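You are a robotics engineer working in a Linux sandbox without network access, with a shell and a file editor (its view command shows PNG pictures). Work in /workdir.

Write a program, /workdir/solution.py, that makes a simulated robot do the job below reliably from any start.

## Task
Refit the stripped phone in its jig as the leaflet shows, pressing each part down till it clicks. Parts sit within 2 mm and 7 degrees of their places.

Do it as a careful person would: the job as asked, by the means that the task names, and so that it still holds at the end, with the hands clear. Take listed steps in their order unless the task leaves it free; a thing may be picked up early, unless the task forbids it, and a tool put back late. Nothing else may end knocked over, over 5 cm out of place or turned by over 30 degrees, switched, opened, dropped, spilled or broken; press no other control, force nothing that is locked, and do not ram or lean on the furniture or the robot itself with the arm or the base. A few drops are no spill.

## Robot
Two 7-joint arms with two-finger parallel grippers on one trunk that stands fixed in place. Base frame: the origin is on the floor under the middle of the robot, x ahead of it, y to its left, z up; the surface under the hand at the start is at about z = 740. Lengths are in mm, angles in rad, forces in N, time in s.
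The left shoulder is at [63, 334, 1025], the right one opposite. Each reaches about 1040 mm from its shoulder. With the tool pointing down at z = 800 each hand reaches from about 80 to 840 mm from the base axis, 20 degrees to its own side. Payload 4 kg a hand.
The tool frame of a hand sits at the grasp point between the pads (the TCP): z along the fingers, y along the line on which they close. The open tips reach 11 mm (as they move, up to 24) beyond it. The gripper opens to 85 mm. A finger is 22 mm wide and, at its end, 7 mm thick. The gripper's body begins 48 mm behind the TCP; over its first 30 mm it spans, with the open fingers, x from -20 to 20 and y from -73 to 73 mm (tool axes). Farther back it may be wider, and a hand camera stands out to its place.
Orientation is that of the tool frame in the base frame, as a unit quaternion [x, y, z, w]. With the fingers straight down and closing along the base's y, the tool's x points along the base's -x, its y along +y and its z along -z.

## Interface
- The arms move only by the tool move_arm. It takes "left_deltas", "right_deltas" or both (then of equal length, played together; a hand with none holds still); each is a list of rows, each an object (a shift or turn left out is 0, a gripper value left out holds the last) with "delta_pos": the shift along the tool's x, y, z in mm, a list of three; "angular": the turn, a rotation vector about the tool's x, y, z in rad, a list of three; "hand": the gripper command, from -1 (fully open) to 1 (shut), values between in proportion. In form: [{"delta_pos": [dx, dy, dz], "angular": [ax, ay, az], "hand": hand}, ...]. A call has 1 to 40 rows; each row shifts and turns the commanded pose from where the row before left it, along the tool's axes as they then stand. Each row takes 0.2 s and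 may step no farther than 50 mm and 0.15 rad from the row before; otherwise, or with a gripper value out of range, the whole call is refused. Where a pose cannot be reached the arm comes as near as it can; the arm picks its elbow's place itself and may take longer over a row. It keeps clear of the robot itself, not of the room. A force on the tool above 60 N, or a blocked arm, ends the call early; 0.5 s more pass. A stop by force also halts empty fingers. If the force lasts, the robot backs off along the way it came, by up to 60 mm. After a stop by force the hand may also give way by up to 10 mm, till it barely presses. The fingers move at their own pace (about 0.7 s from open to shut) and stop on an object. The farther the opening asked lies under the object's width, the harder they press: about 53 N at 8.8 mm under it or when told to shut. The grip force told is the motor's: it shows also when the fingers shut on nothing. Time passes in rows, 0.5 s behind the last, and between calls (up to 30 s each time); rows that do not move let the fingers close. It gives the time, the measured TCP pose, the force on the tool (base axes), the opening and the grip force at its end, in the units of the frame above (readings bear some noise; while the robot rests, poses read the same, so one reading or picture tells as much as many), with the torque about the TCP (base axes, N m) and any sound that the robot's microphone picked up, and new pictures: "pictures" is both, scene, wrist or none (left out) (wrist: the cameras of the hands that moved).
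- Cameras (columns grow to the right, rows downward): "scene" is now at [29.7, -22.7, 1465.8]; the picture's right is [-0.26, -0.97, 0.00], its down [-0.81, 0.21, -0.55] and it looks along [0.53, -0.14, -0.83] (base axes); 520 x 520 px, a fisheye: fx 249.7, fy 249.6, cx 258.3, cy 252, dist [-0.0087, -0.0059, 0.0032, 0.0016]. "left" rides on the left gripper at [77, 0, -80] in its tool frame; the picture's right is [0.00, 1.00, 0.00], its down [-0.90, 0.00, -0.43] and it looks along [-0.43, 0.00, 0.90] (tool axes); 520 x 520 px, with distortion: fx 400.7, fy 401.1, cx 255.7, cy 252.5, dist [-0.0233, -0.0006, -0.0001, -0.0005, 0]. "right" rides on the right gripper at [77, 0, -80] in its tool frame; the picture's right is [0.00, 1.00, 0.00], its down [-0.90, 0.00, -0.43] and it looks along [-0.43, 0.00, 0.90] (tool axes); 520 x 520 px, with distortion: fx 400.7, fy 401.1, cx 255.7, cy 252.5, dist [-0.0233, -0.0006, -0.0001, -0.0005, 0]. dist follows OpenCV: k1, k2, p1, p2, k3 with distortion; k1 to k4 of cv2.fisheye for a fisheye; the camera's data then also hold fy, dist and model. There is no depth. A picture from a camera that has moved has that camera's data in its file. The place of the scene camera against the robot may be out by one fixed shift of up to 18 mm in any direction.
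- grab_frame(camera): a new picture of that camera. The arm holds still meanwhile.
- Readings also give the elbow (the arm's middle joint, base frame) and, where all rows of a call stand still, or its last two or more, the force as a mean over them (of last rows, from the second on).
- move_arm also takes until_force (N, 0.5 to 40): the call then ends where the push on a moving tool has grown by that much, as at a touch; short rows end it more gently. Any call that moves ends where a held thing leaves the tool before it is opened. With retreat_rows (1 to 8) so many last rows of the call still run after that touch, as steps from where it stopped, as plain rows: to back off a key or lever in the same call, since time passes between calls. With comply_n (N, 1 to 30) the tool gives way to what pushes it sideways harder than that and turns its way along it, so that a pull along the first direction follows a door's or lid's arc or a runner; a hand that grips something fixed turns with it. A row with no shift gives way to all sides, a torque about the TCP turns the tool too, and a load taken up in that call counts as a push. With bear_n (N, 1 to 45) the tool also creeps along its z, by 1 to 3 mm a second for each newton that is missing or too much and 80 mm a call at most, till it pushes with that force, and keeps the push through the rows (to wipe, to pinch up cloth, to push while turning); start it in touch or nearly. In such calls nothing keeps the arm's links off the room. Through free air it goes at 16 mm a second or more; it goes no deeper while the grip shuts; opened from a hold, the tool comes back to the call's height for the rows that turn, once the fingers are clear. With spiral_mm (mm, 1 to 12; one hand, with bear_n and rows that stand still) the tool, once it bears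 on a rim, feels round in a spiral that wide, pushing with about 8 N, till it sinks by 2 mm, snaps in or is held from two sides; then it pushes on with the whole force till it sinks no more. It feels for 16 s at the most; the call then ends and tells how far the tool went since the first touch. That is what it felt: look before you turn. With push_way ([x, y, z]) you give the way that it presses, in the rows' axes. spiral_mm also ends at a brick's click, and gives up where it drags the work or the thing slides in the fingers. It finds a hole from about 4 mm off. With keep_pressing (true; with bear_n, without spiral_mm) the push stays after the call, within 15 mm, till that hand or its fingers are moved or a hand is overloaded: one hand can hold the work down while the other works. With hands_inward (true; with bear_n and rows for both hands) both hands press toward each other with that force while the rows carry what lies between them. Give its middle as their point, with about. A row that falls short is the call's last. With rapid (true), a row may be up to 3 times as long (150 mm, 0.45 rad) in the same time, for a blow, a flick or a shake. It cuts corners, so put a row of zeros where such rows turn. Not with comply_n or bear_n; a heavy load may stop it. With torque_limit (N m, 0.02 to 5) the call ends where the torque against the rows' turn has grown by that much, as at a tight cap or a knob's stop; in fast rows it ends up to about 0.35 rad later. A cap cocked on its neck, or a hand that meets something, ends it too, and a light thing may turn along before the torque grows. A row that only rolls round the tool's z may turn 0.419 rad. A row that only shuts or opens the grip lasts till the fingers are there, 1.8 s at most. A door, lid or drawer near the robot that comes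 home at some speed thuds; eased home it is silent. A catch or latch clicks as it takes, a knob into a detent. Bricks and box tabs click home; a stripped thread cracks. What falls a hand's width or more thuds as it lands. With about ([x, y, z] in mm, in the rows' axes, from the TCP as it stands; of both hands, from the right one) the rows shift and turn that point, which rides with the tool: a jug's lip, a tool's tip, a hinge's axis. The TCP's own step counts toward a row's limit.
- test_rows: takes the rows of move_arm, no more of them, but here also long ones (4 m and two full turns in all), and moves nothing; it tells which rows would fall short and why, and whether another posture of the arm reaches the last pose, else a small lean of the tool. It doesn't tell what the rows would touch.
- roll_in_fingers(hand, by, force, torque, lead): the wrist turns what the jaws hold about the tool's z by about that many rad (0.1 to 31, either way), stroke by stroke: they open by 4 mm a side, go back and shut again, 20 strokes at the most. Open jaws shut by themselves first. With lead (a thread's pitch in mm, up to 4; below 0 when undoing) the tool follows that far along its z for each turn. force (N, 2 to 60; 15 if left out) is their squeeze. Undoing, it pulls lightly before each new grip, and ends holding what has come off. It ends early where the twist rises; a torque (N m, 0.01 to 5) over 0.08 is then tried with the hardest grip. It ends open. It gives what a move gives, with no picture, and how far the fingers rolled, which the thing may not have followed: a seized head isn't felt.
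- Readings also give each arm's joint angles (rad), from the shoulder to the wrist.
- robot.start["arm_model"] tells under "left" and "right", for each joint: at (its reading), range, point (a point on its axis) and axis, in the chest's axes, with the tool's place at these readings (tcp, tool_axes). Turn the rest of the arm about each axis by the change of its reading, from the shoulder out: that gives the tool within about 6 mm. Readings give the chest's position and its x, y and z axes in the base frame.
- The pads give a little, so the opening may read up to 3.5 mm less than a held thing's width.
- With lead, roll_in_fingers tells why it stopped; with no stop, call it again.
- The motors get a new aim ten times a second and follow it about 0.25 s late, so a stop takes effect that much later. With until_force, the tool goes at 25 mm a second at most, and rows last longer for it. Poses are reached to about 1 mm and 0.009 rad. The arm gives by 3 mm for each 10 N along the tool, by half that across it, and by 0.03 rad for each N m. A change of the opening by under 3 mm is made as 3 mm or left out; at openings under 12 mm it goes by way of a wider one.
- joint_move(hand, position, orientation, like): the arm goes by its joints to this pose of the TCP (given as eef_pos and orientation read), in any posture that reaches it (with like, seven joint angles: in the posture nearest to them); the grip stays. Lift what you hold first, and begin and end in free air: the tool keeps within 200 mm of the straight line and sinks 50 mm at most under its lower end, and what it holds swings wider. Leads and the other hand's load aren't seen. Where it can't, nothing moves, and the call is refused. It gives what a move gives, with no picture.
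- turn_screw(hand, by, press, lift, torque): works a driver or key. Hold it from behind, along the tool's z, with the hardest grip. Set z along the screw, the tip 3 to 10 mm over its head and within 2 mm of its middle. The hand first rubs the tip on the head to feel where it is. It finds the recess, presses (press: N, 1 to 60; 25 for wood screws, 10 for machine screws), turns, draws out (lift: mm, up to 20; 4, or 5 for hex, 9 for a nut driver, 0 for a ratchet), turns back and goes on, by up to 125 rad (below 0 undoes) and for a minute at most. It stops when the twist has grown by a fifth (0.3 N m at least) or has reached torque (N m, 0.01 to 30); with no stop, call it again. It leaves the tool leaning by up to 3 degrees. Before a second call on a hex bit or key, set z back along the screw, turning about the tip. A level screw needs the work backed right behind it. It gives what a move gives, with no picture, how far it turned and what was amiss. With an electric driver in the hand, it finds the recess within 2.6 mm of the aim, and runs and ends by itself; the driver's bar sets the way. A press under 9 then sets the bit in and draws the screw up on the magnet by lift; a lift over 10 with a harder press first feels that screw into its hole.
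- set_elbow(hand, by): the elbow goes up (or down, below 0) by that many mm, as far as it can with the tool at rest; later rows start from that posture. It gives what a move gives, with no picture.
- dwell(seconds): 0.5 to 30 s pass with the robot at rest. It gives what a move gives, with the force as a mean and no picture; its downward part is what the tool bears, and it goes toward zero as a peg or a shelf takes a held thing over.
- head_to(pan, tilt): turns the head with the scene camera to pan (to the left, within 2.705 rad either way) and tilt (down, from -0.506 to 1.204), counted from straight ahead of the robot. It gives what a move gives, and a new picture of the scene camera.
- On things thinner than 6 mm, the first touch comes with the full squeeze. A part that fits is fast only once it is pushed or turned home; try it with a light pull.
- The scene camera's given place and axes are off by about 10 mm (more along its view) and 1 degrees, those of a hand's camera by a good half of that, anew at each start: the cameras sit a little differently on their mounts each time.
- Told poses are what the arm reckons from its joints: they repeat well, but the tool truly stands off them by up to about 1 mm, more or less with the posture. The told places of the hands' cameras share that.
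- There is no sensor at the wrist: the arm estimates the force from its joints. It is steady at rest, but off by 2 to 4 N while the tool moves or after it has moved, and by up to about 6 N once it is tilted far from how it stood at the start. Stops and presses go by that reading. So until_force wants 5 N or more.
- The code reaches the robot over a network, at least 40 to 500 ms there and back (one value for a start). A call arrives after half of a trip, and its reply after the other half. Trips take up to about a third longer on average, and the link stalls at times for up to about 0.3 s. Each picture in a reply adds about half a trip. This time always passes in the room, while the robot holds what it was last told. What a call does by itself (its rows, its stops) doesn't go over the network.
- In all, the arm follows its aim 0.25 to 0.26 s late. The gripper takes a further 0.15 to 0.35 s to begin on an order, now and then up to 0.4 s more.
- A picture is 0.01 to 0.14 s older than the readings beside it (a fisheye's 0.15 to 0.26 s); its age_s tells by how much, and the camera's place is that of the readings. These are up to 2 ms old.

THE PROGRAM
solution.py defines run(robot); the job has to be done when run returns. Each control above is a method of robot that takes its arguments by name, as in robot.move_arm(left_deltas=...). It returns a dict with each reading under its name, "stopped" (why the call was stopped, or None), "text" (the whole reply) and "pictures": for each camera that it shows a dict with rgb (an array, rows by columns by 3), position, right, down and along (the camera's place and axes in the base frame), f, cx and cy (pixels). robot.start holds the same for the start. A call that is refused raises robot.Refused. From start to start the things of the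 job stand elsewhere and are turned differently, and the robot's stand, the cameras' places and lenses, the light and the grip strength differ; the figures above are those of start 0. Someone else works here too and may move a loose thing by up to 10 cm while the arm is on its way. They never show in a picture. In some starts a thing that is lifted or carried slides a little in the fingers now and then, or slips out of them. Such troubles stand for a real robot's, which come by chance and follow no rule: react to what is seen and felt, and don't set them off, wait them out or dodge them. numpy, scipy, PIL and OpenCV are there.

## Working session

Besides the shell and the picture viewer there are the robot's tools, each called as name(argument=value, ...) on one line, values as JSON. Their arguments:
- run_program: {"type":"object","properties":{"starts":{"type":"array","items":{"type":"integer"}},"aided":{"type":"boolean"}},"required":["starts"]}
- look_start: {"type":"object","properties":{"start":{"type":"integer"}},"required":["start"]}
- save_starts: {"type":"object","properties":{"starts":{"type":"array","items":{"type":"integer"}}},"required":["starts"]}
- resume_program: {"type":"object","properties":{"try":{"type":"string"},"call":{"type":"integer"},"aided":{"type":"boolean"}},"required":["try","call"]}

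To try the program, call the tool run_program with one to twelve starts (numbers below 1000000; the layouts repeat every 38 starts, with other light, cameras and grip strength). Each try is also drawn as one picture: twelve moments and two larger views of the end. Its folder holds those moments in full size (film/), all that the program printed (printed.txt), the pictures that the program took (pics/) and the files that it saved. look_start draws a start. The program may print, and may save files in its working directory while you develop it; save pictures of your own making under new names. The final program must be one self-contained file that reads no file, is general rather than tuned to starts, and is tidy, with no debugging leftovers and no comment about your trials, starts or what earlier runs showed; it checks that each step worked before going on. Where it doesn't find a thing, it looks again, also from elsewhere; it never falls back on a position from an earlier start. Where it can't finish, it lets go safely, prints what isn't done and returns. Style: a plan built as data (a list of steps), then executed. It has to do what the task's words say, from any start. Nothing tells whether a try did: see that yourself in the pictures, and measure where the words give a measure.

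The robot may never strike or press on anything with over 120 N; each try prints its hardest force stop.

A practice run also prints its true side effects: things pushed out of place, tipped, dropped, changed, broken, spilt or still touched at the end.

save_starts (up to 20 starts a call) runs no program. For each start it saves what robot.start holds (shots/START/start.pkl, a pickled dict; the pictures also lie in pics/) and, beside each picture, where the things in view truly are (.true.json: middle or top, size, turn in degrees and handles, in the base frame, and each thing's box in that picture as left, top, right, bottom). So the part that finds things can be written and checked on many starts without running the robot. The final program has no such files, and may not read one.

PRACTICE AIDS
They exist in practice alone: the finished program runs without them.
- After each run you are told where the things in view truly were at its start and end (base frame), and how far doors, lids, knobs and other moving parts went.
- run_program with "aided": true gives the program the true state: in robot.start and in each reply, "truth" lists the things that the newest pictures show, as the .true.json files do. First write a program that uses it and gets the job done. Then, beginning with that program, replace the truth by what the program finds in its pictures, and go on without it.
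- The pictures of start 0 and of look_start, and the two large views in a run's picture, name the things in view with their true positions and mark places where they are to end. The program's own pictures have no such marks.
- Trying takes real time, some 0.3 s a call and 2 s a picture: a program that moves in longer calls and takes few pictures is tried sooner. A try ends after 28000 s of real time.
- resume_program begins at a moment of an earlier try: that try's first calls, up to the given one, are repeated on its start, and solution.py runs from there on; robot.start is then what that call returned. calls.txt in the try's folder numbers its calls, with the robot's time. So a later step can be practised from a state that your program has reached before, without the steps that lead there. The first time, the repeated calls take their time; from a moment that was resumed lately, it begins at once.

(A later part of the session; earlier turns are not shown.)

View /workdir/runs/044_start308/film.png

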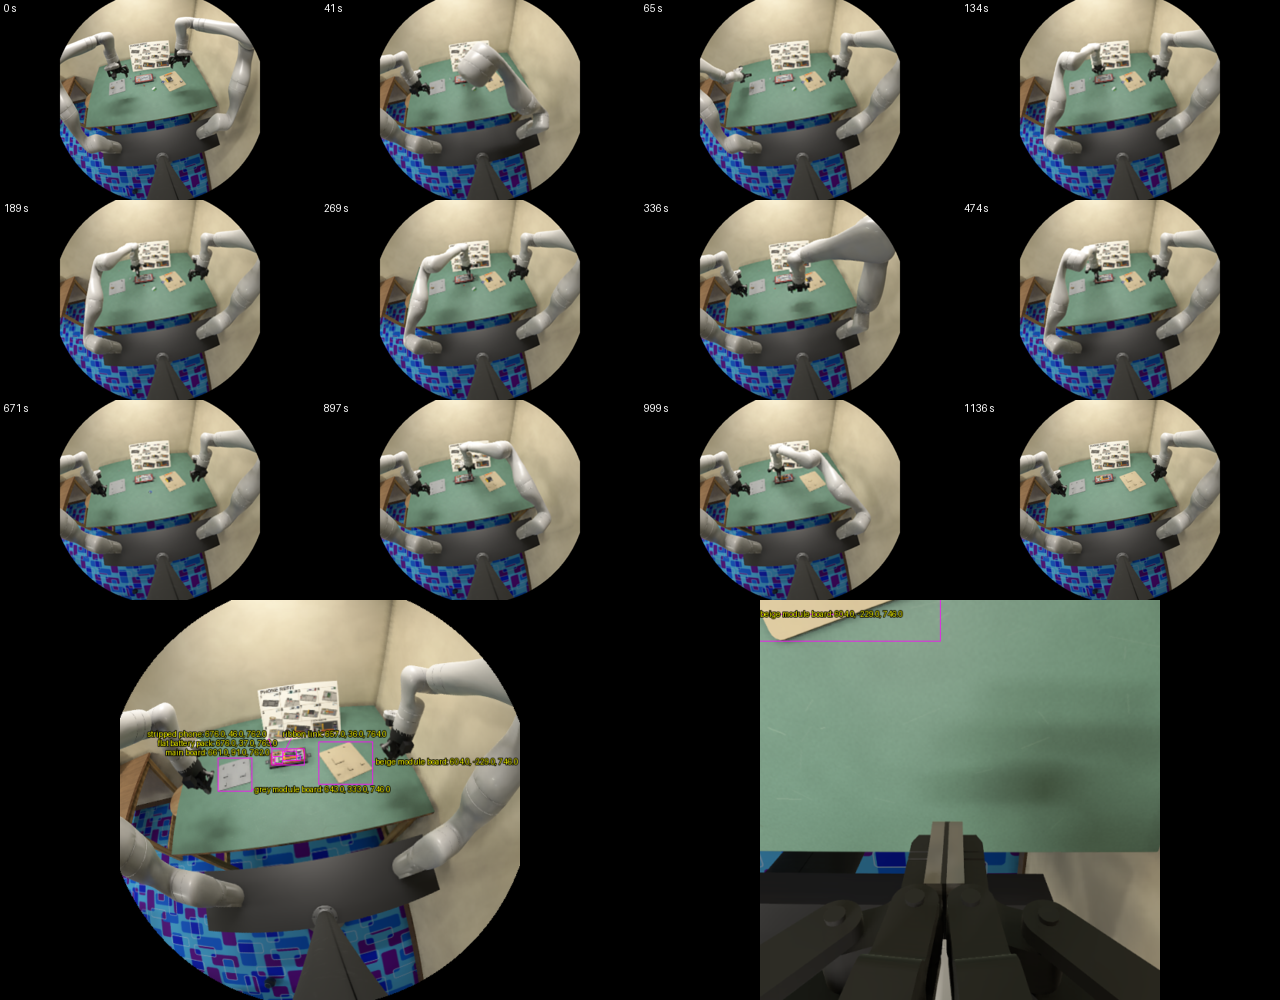

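View /tmp/a.png

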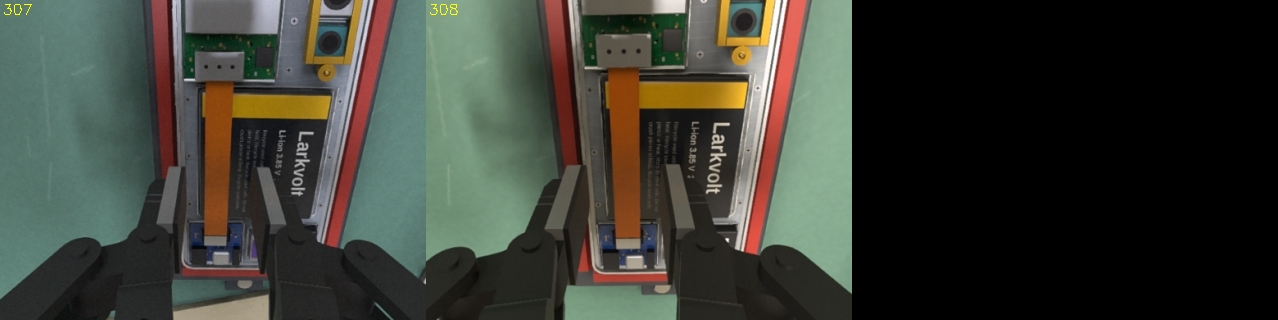

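run_program(starts=[316,317,318,319,320,321,322,323,324,325,326,327])

```text
start 316: the program ran to its end; ended at 1096 s after 586 calls; force stops 0; side effects: none; picture: runs/045_start316/film.png
truly, at the start (base frame, mm): large camera middle [571.0, 194.0, 755.0], turned -117.0 degrees; small camera middle [723.0, 156.0, 743.0], turned 59.0 degrees; earpiece middle [544.0, 204.0, 747.0], turned -176.0 degrees; camera clamp middle [565.0, 315.0, 755.0], turned -117.0 degrees; main board middle [719.0, 73.0, 742.0], turned 85.0 degrees; plug guard middle [534.0, 9.0, 743.0], turned -104.0 degrees; buzzer motor middle [697.0, -177.0, 742.0], turned -91.0 degrees; charging board middle [533.0, -288.0, 747.0], turned -103.0 degrees; speaker box middle [498.0, -336.0, 755.0], turned -77.0 degrees; flat battery pack middle [548.0, -227.0, 754.0], turned -77.0 degrees; ribbon link middle [620.0, -242.0, 754.0], turned -77.0 degrees; grey module board middle [549.0, 273.0, 746.0], turned -117.0 degrees; beige module board middle [538.0, -261.0, 746.0], turned -77.0 degrees; stripped phone middle [626.0, -5.0, 762.0], turned -90.0 degrees
truly, at the end (base frame, mm): large camera middle [648.0, 56.0, 764.0], turned -91.0 degrees; small camera middle [648.0, 39.0, 763.0], turned 89.0 degrees; earpiece middle [613.0, 66.0, 763.0], turned -90.0 degrees; camera clamp middle [648.0, 48.0, 765.0], turned -90.0 degrees; main board middle [611.0, 41.0, 762.0], turned -90.0 degrees; plug guard middle [607.0, 30.0, 764.0], turned -89.0 degrees; buzzer motor middle [629.0, -64.0, 763.0], turned -90.0 degrees; charging board middle [607.0, -64.0, 762.0], turned -90.0 degrees; speaker box middle [648.0, -64.0, 763.0], turned -90.0 degrees; flat battery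 pack middle [626.0, -13.0, 763.0], turned -90.0 degrees; ribbon link middle [607.0, -14.0, 764.0], turned -90.0 degrees; beige module board middle [538.0, -261.0, 746.0], turned -77.0 degrees; grey module board middle [549.0, 273.0, 746.0], turned -117.0 degrees; stripped phone middle [626.0, -4.0, 762.0], turned -90.0 degrees
small camera: the left arm: stopped in row 5 (left hand): the held thing left the tool; the commanded pose is now the measured one
small camera: the left arm: stopped in row 7 (left hand): the held thing left the tool; the commanded pose is now the measured one
small camera: clicked home
large camera: clicked home
buzzer: clicked home
earpiece: clicked home
main board: clicked home
camera clamp: clicked home
speaker: clicked home
charging board: clicked home
battery: clicked home
ribbon: clicked home
plug guard: the part is not in the fingers
plug guard: clicked home

start 317: the program ran to its end; ended at 1137 s after 651 calls; force stops 0; side effects: none; picture: runs/045_start317/film.png
truly, at the start (base frame, mm): large camera middle [748.0, 136.0, 755.0], turned -102.0 degrees; small camera middle [594.0, 425.0, 743.0], turned -27.0 degrees; earpiece middle [898.0, 316.0, 742.0], turned -51.0 degrees; camera clamp middle [710.0, 251.0, 755.0], turned -102.0 degrees; main board middle [553.0, 112.0, 742.0], turned 126.0 degrees; buzzer motor middle [661.0, -284.0, 747.0], turned -25.0 degrees; charging board middle [667.0, -236.0, 747.0], turned 136.0 degrees; speaker box middle [543.0, -331.0, 755.0], turned -83.0 degrees; flat battery pack middle [604.0, -229.0, 754.0], turned -83.0 degrees; ribbon link middle [674.0, -251.0, 754.0], turned -83.0 degrees; beige module board middle [590.0, -260.0, 746.0], turned -83.0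 degrees; stripped phone middle [676.0, -5.0, 762.0], turned -90.0 degrees; grey module board middle [706.0, 206.0, 746.0], turned -102.0 degrees
truly, at the end (base frame, mm): large camera middle [698.0, 56.0, 764.0], turned -91.0 degrees; small camera middle [698.0, 39.0, 763.0], turned 0.0 degrees; earpiece middle [663.0, 66.0, 763.0], turned -90.0 degrees; camera clamp middle [698.0, 48.0, 765.0], turned -90.0 degrees; main board middle [661.0, 41.0, 762.0], turned -90.0 degrees; plug guard middle [657.0, 30.0, 764.0], turned 90.0 degrees; buzzer motor middle [679.0, -64.0, 763.0], turned -90.0 degrees; charging board middle [657.0, -64.0, 763.0], turned -90.0 degrees; speaker box middle [697.0, -64.0, 763.0], turned -90.0 degrees; flat battery pack middle [676.0, -13.0, 763.0], turned -90.0 degrees; ribbon link middle [656.0, -14.0, 764.0], turned -90.0 degrees; beige module board middle [590.0, -260.0, 746.0], turned -83.0 degrees; grey module board middle [706.0, 206.0, 746.0], turned -102.0 degrees
small camera: clicked home
large camera: clicked home
buzzer: clicked home
earpiece: clicked home
main board: the left arm: stopped in row 21 (left hand): the held thing left the tool; the commanded pose is now the measured one
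main board: clicked home
camera clamp: clicked home
speaker: clicked home
charging board: clicked home
battery: clicked home
ribbon: clicked home
plug guard: clicked home

start 318: the program ran to its end; ended at 1602 s after 726 calls; force stops 0; side effects: none; picture: runs/045_start318/film.png
truly, at the start (base frame, mm): large camera middle [671.0, 180.0, 755.0], turned -90.0 degrees; small camera middle [441.0, 130.0, 743.0], turned 117.0 degrees; earpiece middle [427.0, 69.0, 742.0], turned -58.0 degrees; camera clamp middle [611.0, 285.0, 755.0], turned -90.0 degrees; main board middle [471.0, -18.0, 742.0], turned -166.0 degrees; plug guard middle [799.0, 315.0, 743.0], turned 81.0 degrees; buzzer motor middle [789.0, -242.0, 742.0], turned -103.0 degrees; charging board middle [484.0, -152.0, 746.0], turned 113.0 degrees; speaker box middle [483.0, -317.0, 755.0], turned -87.0 degrees; flat battery pack middle [550.0, -218.0, 754.0], turned -87.0 degrees; ribbon link middle [619.0, -244.0, 754.0], turned -87.0 degrees; beige module board middle [534.0, -249.0, 746.0], turned -87.0 degrees; grey module board middle [616.0, 240.0, 746.0], turned -90.0 degrees; stripped phone middle [626.0, -5.0, 762.0], turned -90.0 degrees
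truly, at the end (base frame, mm): main board middle [611.0, 41.0, 762.0], turned -90.0 degrees; plug guard middle [791.0, 311.0, 743.0], turned 77.0 degrees; flat battery pack middle [626.0, -13.0, 763.0], turned -90.0 degrees; ribbon link middle [607.0, -14.0, 764.0], turned -90.0 degrees; beige module board middle [534.0, -249.0, 746.0], turned -87.0 degrees; grey module board middle [616.0, 240.0, 746.0], turned -90.0 degrees; stripped phone middle [626.0, -4.0, 762.0], turned -90.0 degrees
small camera: clicked home
large camera: clicked home
buzzer: clicked home
earpiece: the part is not in the fingers
earpiece: clicked home
main board: clicked home
camera clamp: clicked home
speaker: clicked home
charging board: clicked home
battery: clicked home
ribbon: clicked home
plug guard: there is no free way
plug guard: there is no free way
plug guard: there is no free way
plug guard: there is no free way
plug guard: there is no free way
plug guard: there is no free way
plug guard: there is no free way
plug guard: there is no free way
plug guard: there is no free way
plug guard: there is no free way
plug guard: there is no free way
plug guard: there is no free way
plug guard: there is no free way
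plug guard: there is no free way
plug guard: there is no free way
plug guard: there is no free way
plug guard: there is no free way
plug guard: there is no free way
plug guard: there is no free way
plug guard: there is no free way
plug guard: there is no free way
plug guard: there is no free way
plug guard: there is no free way
plug guard: there is no free way
plug guard: there is no free way
plug guard: there is no free way
plug guard: there is no free way
plug guard: there is no free way
plug guard: there is no free way
Stopped: the plug guard could not be fitted. Not fitted: plug guard.

start 319: the program ran to its end; ended at 1329 s after 669 calls; force stops 0; side effects: none; picture: runs/045_start319/film.png
truly, at the start (base frame, mm): large camera middle [693.0, 119.0, 755.0], turned -92.0 degrees; small camera middle [720.0, 209.0, 748.0], turned 43.0 degrees; earpiece middle [849.0, -115.0, 742.0], turned 36.0 degrees; camera clamp middle [637.0, 227.0, 755.0], turned -92.0 degrees; main board middle [732.0, 253.0, 746.0], turned 67.0 degrees; plug guard middle [792.0, 13.0, 743.0], turned 5.0 degrees; buzzer motor middle [658.0, -463.0, 747.0], turned -98.0 degrees; charging board middle [610.0, -384.0, 747.0], turned -71.0 degrees; speaker box middle [630.0, -433.0, 755.0], turned -100.0 degrees; flat battery pack middle [718.0, -351.0, 754.0], turned -100.0 degrees; ribbon link middle [778.0, -392.0, 754.0], turned -100.0 degrees; grey module board middle [640.0, 181.0, 746.0], turned -92.0 degrees; beige module board middle [695.0, -378.0, 746.0], turned -100.0 degrees; stripped phone middle [726.0, -105.0, 762.0], turned -90.0 degrees
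truly, at the end (base frame, mm): earpiece middle [713.0, -34.0, 763.0], turned 90.0 degrees; camera clamp middle [748.0, -52.0, 765.0], turned -90.0 degrees; main board middle [711.0, -59.0, 762.0], turned -90.0 degrees; flat battery pack middle [726.0, -114.0, 763.0], turned -90.0 degrees; ribbon link middle [707.0, -115.0, 764.0], turned -90.0 degrees; grey module board middle [640.0, 181.0, 746.0], turned -92.0 degrees; beige module board middle [695.0, -378.0, 746.0], turned -100.0 degrees; stripped phone middle [726.0, -105.0, 762.0], turned -90.0 degrees
small camera: clicked home
large camera: clicked home
buzzer: clicked home
earpiece: clicked home
main board: clicked home
camera clamp: the left arm: stopped in row 13 (left hand): the held thing left the tool; the commanded pose is now the measured one
camera clamp: clicked home
speaker: clicked home
charging board: clicked home
battery: clicked home
ribbon: clicked home
plug guard: clicked home

start 320: the program ran to its end; ended at 1096 s after 612 calls; force stops 0; side effects: none; picture: runs/045_start320/film.png
truly, at the start (base frame, mm): large camera middle [642.0, 163.0, 755.0], turned -86.0 degrees; small camera middle [643.0, 60.0, 745.0], turned -119.0 degrees; earpiece middle [687.0, 80.0, 742.0], turned 13.0 degrees; camera clamp middle [574.0, 263.0, 755.0], turned -86.0 degrees; main board middle [716.0, -78.0, 742.0], turned 154.0 degrees; plug guard middle [513.0, -16.0, 743.0], turned 155.0 degrees; buzzer motor middle [565.0, 75.0, 742.0], turned 126.0 degrees; charging board middle [482.0, -123.0, 742.0], turned -179.0 degrees; speaker box middle [475.0, -370.0, 755.0], turned -102.0 degrees; flat battery pack middle [567.0, -293.0, 754.0], turned -102.0 degrees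; ribbon link middle [626.0, -336.0, 754.0], turned -102.0 degrees; grey module board middle [583.0, 218.0, 746.0], turned -86.0 degrees; stripped phone middle [626.0, -55.0, 762.0], turned -90.0 degrees; beige module board middle [543.0, -318.0, 746.0], turned -102.0 degrees; refit leaflet middle [866.0, 17.0, 873.0], turned -93.0 degrees
truly, at the end (base frame, mm): large camera middle [648.0, 5.0, 764.0], turned -90.0 degrees; small camera middle [648.0, -12.0, 763.0], turned -91.0 degrees; earpiece middle [613.0, 16.0, 763.0], turned 90.0 degrees; camera clamp middle [648.0, -3.0, 765.0], turned -90.0 degrees; main board middle [611.0, -9.0, 762.0], turned -90.0 degrees; buzzer motor middle [629.0, -115.0, 763.0], turned 90.0 degrees; flat battery pack middle [626.0, -64.0, 763.0], turned -90.0 degrees; ribbon link middle [607.0, -65.0, 764.0], turned -90.0 degrees; beige module board middle [543.0, -318.0, 746.0], turned -102.0 degrees; grey module board middle [583.0, 218.0, 746.0], turned -86.0 degrees; stripped phone middle [626.0, -55.0, 762.0], turned -90.0 degrees
small camera: clicked home
large camera: clicked home
buzzer: clicked home
earpiece: clicked home
main board: clicked home
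camera clamp: the left arm: stopped in row 13 (left hand): the held thing left the tool; the commanded pose is now the measured one
camera clamp: clicked home
speaker: clicked home
charging board: clicked home
battery: clicked home
ribbon: clicked home
plug guard: clicked home

start 321: the program ran to its end; ended at 1571 s after 742 calls; force stops 0; side effects: none; picture: runs/045_start321/film.png
truly, at the start (base frame, mm): large camera middle [541.0, 82.0, 755.0], turned -122.0 degrees; small camera middle [570.0, 175.0, 748.0], turned 107.0 degrees; earpiece middle [485.0, 208.0, 747.0], turned -163.0 degrees; camera clamp middle [545.0, 203.0, 755.0], turned -122.0 degrees; main board middle [528.0, 293.0, 745.0], turned 3.0 degrees; plug guard middle [595.0, 352.0, 743.0], turned 14.0 degrees; buzzer motor middle [773.0, -326.0, 747.0], turned 5.0 degrees; charging board middle [624.0, -253.0, 747.0], turned 132.0 degrees; speaker box middle [615.0, -379.0, 755.0], turned -84.0 degrees; flat battery pack middle [678.0, -278.0, 754.0], turned -84.0 degrees; ribbon link middle [748.0, -301.0, 754.0], turned -84.0 degrees; grey module board middle [526.0, 162.0, 746.0], turned -122.0 degrees; beige module board middle [663.0, -309.0, 746.0], turned -84.0 degrees; stripped phone middle [676.0, -55.0, 762.0], turned -90.0 degrees
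truly, at the end (base frame, mm): large camera middle [698.0, 5.0, 764.0], turned -92.0 degrees; small camera middle [698.0, -12.0, 763.0], turned 90.0 degrees; main board middle [528.0, 293.0, 745.0], turned 3.0 degrees; flat battery pack middle [678.0, -278.0, 754.0], turned -84.0 degrees; ribbon link middle [748.0, -301.0, 754.0], turned -84.0 degrees; grey module board middle [526.0, 162.0, 746.0], turned -122.0 degrees; beige module board middle [663.0, -309.0, 746.0], turned -84.0 degrees; stripped phone middle [676.0, -55.0, 762.0], turned -90.0 degrees
small camera: clicked home
large camera: the left arm: stopped in row 5 (left hand): the held thing left the tool; the commanded pose is now the measured one
large camera: clicked home
buzzer: the part is not in the fingers
buzzer: the part is not in the fingers
buzzer: the part is not in the fingers
buzzer: the part is not in the fingers
buzzer: the part is not in the fingers
Stopped: the buzzer could not be fitted. Not fitted: buzzer, earpiece, main board, camera clamp, speaker, charging board, battery, ribbon, plug guard.

start 322: the program ran to its end; ended at 1028 s after 539 calls; force stops 0; side effects: none; picture: runs/045_start322/film.png
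truly, at the start (base frame, mm): large camera middle [648.0, 91.0, 755.0], turned -118.0 degrees; small camera middle [535.0, -131.0, 743.0], turned -96.0 degrees; earpiece middle [684.0, 357.0, 742.0], turned -98.0 degrees; camera clamp middle [644.0, 212.0, 755.0], turned -118.0 degrees; main board middle [481.0, -73.0, 742.0], turned 166.0 degrees; buzzer motor middle [581.0, -294.0, 747.0], turned 85.0 degrees; charging board middle [704.0, -88.0, 742.0], turned 45.0 degrees; speaker box middle [450.0, -345.0, 755.0], turned -94.0 degrees; flat battery pack middle [529.0, -255.0, 754.0], turned -94.0 degrees; ribbon link middle [594.0, -290.0, 754.0], turned -94.0 degrees; beige module board middle [509.0, -284.0, 746.0], turned -94.0 degrees; grey module board middle [627.0, 170.0, 746.0], turned -118.0 degrees; stripped phone middle [626.0, -55.0, 762.0], turned -90.0 degrees
truly, at the end (base frame, mm): large camera middle [648.0, 5.0, 764.0], turned -90.0 degrees; small camera middle [648.0, -12.0, 763.0], turned -90.0 degrees; earpiece middle [613.0, 16.0, 763.0], turned -89.0 degrees; camera clamp middle [648.0, -3.0, 765.0], turned -90.0 degrees; main board middle [611.0, -9.0, 762.0], turned -90.0 degrees; plug guard middle [607.0, -21.0, 764.0], turned -90.0 degrees; buzzer motor middle [629.0, -115.0, 763.0], turned 89.0 degrees; charging board middle [607.0, -115.0, 762.0], turned -91.0 degrees; speaker box middle [648.0, -115.0, 763.0], turned -90.0 degrees; flat battery pack middle [626.0, -64.0, 763.0], turned -90.0 degrees; ribbon link middle [608.0, -65.0, 764.0], turned -90.0 degrees; beige module board middle [509.0, -284.0, 746.0], turned -94.0 degrees; grey module board middle [627.0, 170.0, 746.0], turned -118.0 degrees; stripped phone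 middle [626.0, -55.0, 762.0], turned -90.0 degrees
small camera: clicked home
large camera: clicked home
buzzer: clicked home
earpiece: clicked home
main board: clicked home
camera clamp: clicked home
speaker: clicked home
charging board: clicked home
battery: clicked home
ribbon: clicked home
plug guard: clicked home

start 323: the program ran to its end; ended at 1085 s after 576 calls; force stops 0; side effects: none; picture: runs/045_start323/film.png
truly, at the start (base frame, mm): large camera middle [510.0, 149.0, 755.0], turned -120.0 degrees; small camera middle [388.0, 235.0, 743.0], turned -116.0 degrees; earpiece middle [709.0, 20.0, 742.0], turned -118.0 degrees; camera clamp middle [509.0, 270.0, 755.0], turned -120.0 degrees; main board middle [568.0, 175.0, 746.0], turned 158.0 degrees; plug guard middle [738.0, 52.0, 743.0], turned -118.0 degrees; buzzer motor middle [649.0, -318.0, 747.0], turned 38.0 degrees; charging board middle [540.0, -145.0, 752.0], turned -118.0 degrees; speaker box middle [550.0, -286.0, 755.0], turned -93.0 degrees; flat battery pack middle [627.0, -194.0, 754.0], turned -93.0 degrees; ribbon link middle [693.0, -228.0, 754.0], turned -93.0 degrees; grey module board middle [491.0, 228.0, 746.0], turned -120.0 degrees; beige module board middle [608.0, -224.0, 746.0], turned -93.0 degrees; stripped phone middle [626.0, -5.0, 762.0], turned -90.0 degrees
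truly, at the end (base frame, mm): large camera middle [648.0, 55.0, 764.0], turned -90.0 degrees; small camera middle [648.0, 38.0, 763.0], turned 180.0 degrees; earpiece middle [613.0, 66.0, 763.0], turned -90.0 degrees; camera clamp middle [648.0, 48.0, 765.0], turned -90.0 degrees; main board middle [611.0, 41.0, 762.0], turned -90.0 degrees; plug guard middle [607.0, 29.0, 764.0], turned -89.0 degrees; buzzer motor middle [629.0, -65.0, 763.0], turned 90.0 degrees; charging board middle [607.0, -65.0, 762.0], turned -90.0 degrees; speaker box middle [647.0, -65.0, 763.0], turned -90.0 degrees; flat battery pack middle [626.0, -14.0, 763.0], turned -90.0 degrees; ribbon link middle [607.0, -15.0, 764.0], turned -90.0 degrees; grey module board middle [491.0, 228.0, 746.0], turned -120.0 degrees; beige module board middle [608.0, -224.0, 746.0], turned -93.0 degrees; stripped phone middle [626.0, -5.0, 762.0], turned -90.0 degrees
small camera: clicked home
large camera: clicked home
buzzer: clicked home
earpiece: clicked home
main board: clicked home
camera clamp: clicked home
speaker: clicked home
charging board: clicked home
battery: clicked home
ribbon: clicked home
plug guard: clicked home

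start 324: the program ran to its end; ended at 904 s after 527 calls; force stops 0; side effects: none; picture: runs/045_start324/film.png
truly, at the start (base frame, mm): large camera middle [686.0, 213.0, 755.0], turned -86.0 degrees; small camera middle [855.0, 333.0, 743.0], turned 151.0 degrees; earpiece middle [510.0, 223.0, 742.0], turned -155.0 degrees; camera clamp middle [619.0, 313.0, 755.0], turned -86.0 degrees; main board middle [867.0, 257.0, 742.0], turned -12.0 degrees; plug guard middle [463.0, 366.0, 743.0], turned 153.0 degrees; buzzer motor middle [565.0, -80.0, 747.0], turned -7.0 degrees; charging board middle [559.0, -326.0, 742.0], turned 49.0 degrees; speaker box middle [456.0, -217.0, 755.0], turned -99.0 degrees; flat battery pack middle [544.0, -135.0, 754.0], turned -99.0 degrees; ribbon link middle [605.0, -175.0, 754.0], turned -99.0 degrees; beige module board middle [521.0, -161.0, 746.0], turned -99.0 degrees; grey module board middle [627.0, 269.0, 746.0], turned -86.0 degrees; stripped phone middle [626.0, 45.0, 762.0], turned -90.0 degrees
truly, at the end (base frame, mm): large camera middle [648.0, 105.0, 764.0], turned -89.0 degrees; small camera middle [648.0, 88.0, 763.0], turned 90.0 degrees; earpiece middle [613.0, 116.0, 763.0], turned -90.0 degrees; camera clamp middle [648.0, 97.0, 765.0], turned -90.0 degrees; main board middle [611.0, 90.0, 762.0], turned -90.0 degrees; plug guard middle [607.0, 79.0, 764.0], turned 89.0 degrees; buzzer motor middle [629.0, -15.0, 763.0], turned -90.0 degrees; charging board middle [607.0, -15.0, 762.0], turned -92.0 degrees; speaker box middle [647.0, -15.0, 763.0], turned -90.0 degrees; flat battery pack middle [626.0, 36.0, 763.0], turned -90.0 degrees; ribbon link middle [607.0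, 35.0, 764.0], turned -90.0 degrees; beige module board middle [521.0, -161.0, 746.0], turned -99.0 degrees; grey module board middle [627.0, 269.0, 746.0], turned -86.0 degrees; stripped phone middle [626.0, 45.0, 762.0], turned -90.0 degrees
small camera: clicked home
large camera: clicked home
buzzer: clicked home
earpiece: clicked home
main board: clicked home
camera clamp: clicked home
speaker: clicked home
charging board: clicked home
battery: clicked home
ribbon: clicked home
plug guard: clicked home

start 325: the program ran to its end; ended at 931 s after 552 calls; force stops 0; side effects: none; picture: runs/045_start325/film.png
truly, at the start (base frame, mm): large camera middle [751.0, 297.0, 755.0], turned -74.0 degrees; small camera middle [589.0, 100.0, 743.0], turned -127.0 degrees; earpiece middle [464.0, 320.0, 742.0], turned 81.0 degrees; camera clamp middle [664.0, 382.0, 755.0], turned -74.0 degrees; main board middle [537.0, 70.0, 742.0], turned -53.0 degrees; plug guard middle [547.0, 401.0, 743.0], turned -58.0 degrees; buzzer motor middle [609.0, -245.0, 747.0], turned -128.0 degrees; charging board middle [477.0, -56.0, 742.0], turned -40.0 degrees; speaker box middle [651.0, -235.0, 755.0], turned -77.0 degrees; flat battery pack middle [701.0, -126.0, 754.0], turned -77.0 degrees; ribbon link middle [773.0, -140.0, 754.0], turned -77.0 degrees; beige module board middle [690.0, -159.0, 746.0], turned -77.0 degrees; stripped phone middle [676.0, 95.0, 762.0], turned -90.0 degrees; grey module board middle [681.0, 340.0, 746.0], turned -74.0 degrees
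truly, at the end (base frame, mm): large camera middle [698.0, 155.0, 764.0], turned -90.0 degrees; small camera middle [698.0, 138.0, 763.0], turned -90.0 degrees; earpiece middle [663.0, 166.0, 763.0], turned 90.0 degrees; camera clamp middle [698.0, 147.0, 765.0], turned -90.0 degrees; main board middle [661.0, 140.0, 762.0], turned -90.0 degrees; plug guard middle [657.0, 129.0, 764.0], turned -90.0 degrees; buzzer motor middle [679.0, 35.0, 763.0], turned -90.0 degrees; charging board middle [657.0, 35.0, 762.0], turned -88.0 degrees; flat battery pack middle [676.0, 86.0, 763.0], turned -90.0 degrees; ribbon link middle [657.0, 85.0, 764.0], turned -90.0 degrees; grey module board middle [681.0, 340.0, 746.0], turned -74.0 degrees; beige module board middle [690.0, -159.0, 746.0], turned -77.0 degrees; stripped phone middle [676.0, 95.0, 762.0], turned -90.0 degrees
small camera: clicked home
large camera: clicked home
buzzer: clicked home
earpiece: clicked home
main board: clicked home
camera clamp: clicked home
speaker: clicked home
charging board: clicked home
battery: clicked home
ribbon: clicked home
plug guard: the part is not in the fingers
plug guard: clicked home

start 326: the program ran to its end; ended at 992 s after 562 calls; force stops 0; side effects: none; picture: runs/045_start326/film.png
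truly, at the start (base frame, mm): large camera middle [732.0, 230.0, 755.0], turned -85.0 degrees; earpiece middle [564.0, 482.0, 742.0], turned -25.0 degrees; camera clamp middle [664.0, 330.0, 755.0], turned -85.0 degrees; main board middle [538.0, 350.0, 742.0], turned -18.0 degrees; plug guard middle [418.0, 120.0, 743.0], turned -145.0 degrees; buzzer motor middle [516.0, 70.0, 742.0], turned -17.0 degrees; charging board middle [725.0, 21.0, 742.0], turned 77.0 degrees; speaker box middle [571.0, -282.0, 755.0], turned -90.0 degrees; flat battery pack middle [644.0, -186.0, 754.0], turned -90.0 degrees; ribbon link middle [711.0, -216.0, 754.0], turned -90.0 degrees; beige module board middle [626.0, -216.0, 746.0], turned -90.0 degrees; stripped phone middle [626.0, 45.0, 762.0], turned -90.0 degrees; grey module board middle [672.0, 286.0, 746.0], turned -85.0 degrees; refit leaflet middle [883.0, 48.0, 873.0], turned -91.0 degrees
truly, at the end (base frame, mm): large camera middle [648.0, 105.0, 764.0], turned -90.0 degrees; small camera middle [648.0, 88.0, 763.0], turned 90.0 degrees; earpiece middle [613.0, 116.0, 763.0], turned -90.0 degrees; camera clamp middle [648.0, 98.0, 765.0], turned -90.0 degrees; main board middle [611.0, 91.0, 762.0], turned -90.0 degrees; plug guard middle [607.0, 79.0, 764.0], turned -90.0 degrees; buzzer motor middle [629.0, -15.0, 763.0], turned -91.0 degrees; charging board middle [607.0, -15.0, 762.0], turned -90.0 degrees; flat battery pack middle [626.0, 36.0, 763.0], turned -90.0 degrees; ribbon link middle [607.0, 35.0, 764.0], turned -90.0 degrees; beige module board middle [626.0, -216.0, 746.0], turned -90.0 degrees; grey module board middle [672.0, 286.0, 746.0], turned -85.0 degrees; stripped phone middle [626.0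, 45.0, 762.0], turned -90.0 degrees
small camera: clicked home
large camera: clicked home
buzzer: clicked home
earpiece: clicked home
main board: clicked home
camera clamp: clicked home
speaker: clicked home
charging board: the left arm: stopped in row 2 (left hand): the held thing left the tool; the commanded pose is now the measured one
charging board: clicked home
battery: clicked home
ribbon: clicked home
plug guard: clicked home

start 327: the program ran to its end; ended at 1174 s after 551 calls; force stops 0; side effects: none; picture: runs/045_start327/film.png
truly, at the start (base frame, mm): large camera middle [686.0, 172.0, 755.0], turned -89.0 degrees; small camera middle [729.0, 0.0, 743.0], turned -73.0 degrees; earpiece middle [436.0, 259.0, 742.0], turned -46.0 degrees; camera clamp middle [624.0, 276.0, 755.0], turned -89.0 degrees; main board middle [539.0, 410.0, 742.0], turned -10.0 degrees; plug guard middle [509.0, 207.0, 743.0], turned -115.0 degrees; buzzer motor middle [738.0, -195.0, 742.0], turned -113.0 degrees; charging board middle [616.0, -304.0, 747.0], turned -133.0 degrees; speaker box middle [531.0, -296.0, 755.0], turned -105.0 degrees; flat battery pack middle [626.0, -222.0, 754.0], turned -105.0 degrees; ribbon link middle [683.0, -268.0, 754.0], turned -105.0 degrees; beige module board middle [601.0, -247.0, 746.0], turned -105.0 degrees; grey module board middle [630.0, 231.0, 746.0], turned -89.0 degrees; stripped phone middle [626.0, -5.0, 762.0], turned -90.0 degrees
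truly, at the end (base frame, mm): large camera middle [648.0, 55.0, 764.0], turned -92.0 degrees; small camera middle [648.0, 38.0, 763.0], turned -1.0 degrees; earpiece middle [613.0, 66.0, 763.0], turned -90.0 degrees; camera clamp middle [648.0, 48.0, 765.0], turned -90.0 degrees; main board middle [611.0, 41.0, 762.0], turned -90.0 degrees; plug guard middle [607.0, 29.0, 764.0], turned -90.0 degrees; buzzer motor middle [629.0, -65.0, 763.0], turned 90.0 degrees; charging board middle [607.0, -65.0, 762.0], turned -90.0 degrees; flat battery pack middle [626.0, -14.0, 763.0], turned -90.0 degrees; ribbon link middle [607.0, -15.0, 764.0], turned -90.0 degrees; beige module board middle [601.0, -247.0, 746.0], turned -105.0 degrees; grey module board middle [630.0, 231.0, 746.0], turned -89.0 degrees; stripped phone middle [626.0, -5.0, 762.0], turned -90.0 degrees
small camera: clicked home
large camera: clicked home
buzzer: clicked home
earpiece: clicked home
main board: clicked home
camera clamp: clicked home
speaker: clicked home
charging board: clicked home
battery: clicked home
ribbon: clicked home
plug guard: clicked home
```

```bash
cd /workdir; cat dev/rp.py dev/v_seq.py; tail -50 runs/045_start318/calls.txt | cut -c1-170
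```

```text
# replay helpers for clean runs (pictures only)
exec(open('/workdir/dev/rl.py').read())
import json
class Try:
    def __init__(s,name):
        s.d='/workdir/runs/'+name; s.cams={k:Camera() for k in ('left','right')}
        s.m={k:np.zeros(3) for k in s.cams}
        s.fs={int(os.path.basename(f).split('_')[0]):f for f in glob.glob(s.d+'/pics/*.png') if 'scene' not in f}; s.fs.pop(0,None); s.ns=sorted(s.fs)
    def side(s,n): return s.fs[n].split('_')[-1][:-4]
    def pic(s,n,opening=85):
        f=s.fs[n]; j=json.load(open(f[:-3]+'json')); j['rgb']=cv2.imread(f)[...,::-1].copy(); j['position']=np.array(j['position'])-np.c_[j['right'],j['down'],j['along']]@s.m[s.side(n)]; return Picture(j,s.cams[s.side(n)],opening)
    def pics(s,a,b,opening=85): return [s.pic(n,opening) for n in s.ns if a<=n<=b]
    def begin(s):
        c=s.d+'/cal.pkl'; P_=[s.pic(n) for n in s.ns[:24]]
        if os.path.exists(c):
            ph,v=pickle.load(open(c,'rb'))
            for k in v: s.cams[k].offset,s.cams[k].gain=v[k]
        else:
            hands={}
            for k,p in (('right',P_[:9]),('left',P_[9:18])): balance(s.cams[k],p); hands[k]=find_fingers(s.cams[k],p)
            ph=Chart(P_[:18],flat(630,0,760),(500,700),3.0).spot(PHONE)[0][1]
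            for lw in (2,.01):
                pl,sh=zip(*(calibrate(hands[k],p,ph,lw) for k,p in (('left',P_[18:21]),('right',P_[21:24])))); ph=flat(*sum(pl)[:3,3]/2,yaw_of(sum(pl)))
            pickle.dump((ph,{k:(v.offset,v.gain) for k,v in s.cams.items()}),open(c,'wb'))
        b=Bench(ph); b.chart_stands(P_[:18]); return b,P_[:18]
    def list(s,a,b):
        for n in s.ns:
            if a<=n<=b: print(n,s.side(n)[0],np.round(json.load(open(s.fs[n][:-3]+'json'))['position']).astype(int),end='; ')
        print()
NAMES={GREY_BOARD:'grey',BEIGE_BOARD:'beige',LEAFLET:'leaflet',**{s.shape:s.name for s in PLAN}}
def dump(d): print(' | '.join(NAMES[k]+P(v) for k,v in d.items()))
# v_seq.py RUNDIR FROM TO [every]: the pictures that a try took between two calls
exec(open('/workdir/dev/lib.py').read())
import json,os
d='/workdir/runs/'+sys.argv[1]; a,b=int(sys.argv[2]),int(sys.argv[3]); k=int(sys.argv[4]) if len(sys.argv)>4 else 1
fs=sorted(glob.glob(d+'/pics/*.png'),key=lambda f:int(os.path.basename(f).split('_')[0])); fs=[f for f in fs if a<=int(os.path.basename(f).split('_')[0])<=b][k-1::k]
ims=[]
for f in fs[:30]:
    j=json.load(open(f[:-3]+'json')); im=cv2.imread(f)[...,::-1]; im=cv2.resize(im[110:450,90:430],(224,224),interpolation=cv2.INTER_AREA).copy()
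    cv2.putText(im,os.path.basename(f)[:-4]+' %.0f,%.0f'%tuple(j['position'][:2]),(2,12),0,.42,(255,255,0)); ims.append(im)
print(len(fs)); mont(ims,6,'/tmp/a.png')
677 1430.5 s move_arm
678 1431.5 s joint_move
679 1434.8 s move_arm
680 1435.0 s grab_frame
681 1446.5 s move_arm
682 1447.4 s joint_move
683 1450.8 s move_arm
684 1450.9 s grab_frame
685 1462.2 s move_arm
686 1463.2 s joint_move
687 1466.5 s move_arm
688 1466.6 s grab_frame
689 1477.8 s move_arm
690 1478.8 s joint_move
691 1482.3 s move_arm
692 1482.5 s grab_frame
693 1493.9 s move_arm
694 1494.9 s joint_move
695 1498.3 s move_arm
696 1498.4 s grab_frame
697 1509.7 s move_arm
698 1510.7 s joint_move
699 1514.0 s move_arm
700 1514.2 s grab_frame
701 1525.2 s move_arm
702 1526.2 s joint_move
703 1529.5 s move_arm
704 1529.7 s grab_frame
705 1537.7 s move_arm
706 1538.7 s joint_move
707 1542.0 s move_arm
708 1542.2 s grab_frame
709 1550.2 s move_arm
710 1551.2 s joint_move
711 1554.7 s move_arm
712 1554.8 s grab_frame
713 1563.0 s move_arm
714 1564.0 s joint_move
715 1567.4 s move_arm
716 1567.5 s grab_frame
717 1578.0 s move_arm
718 1579.0 s joint_move
719 1582.4 s move_arm
720 1582.5 s grab_frame
721 1593.0 s move_arm
722 1594.0 s joint_move
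723 1597.4 s move_arm
724 1597.5 s grab_frame
725 1600.9 s move_arm
726 1601.9 s joint_move
```

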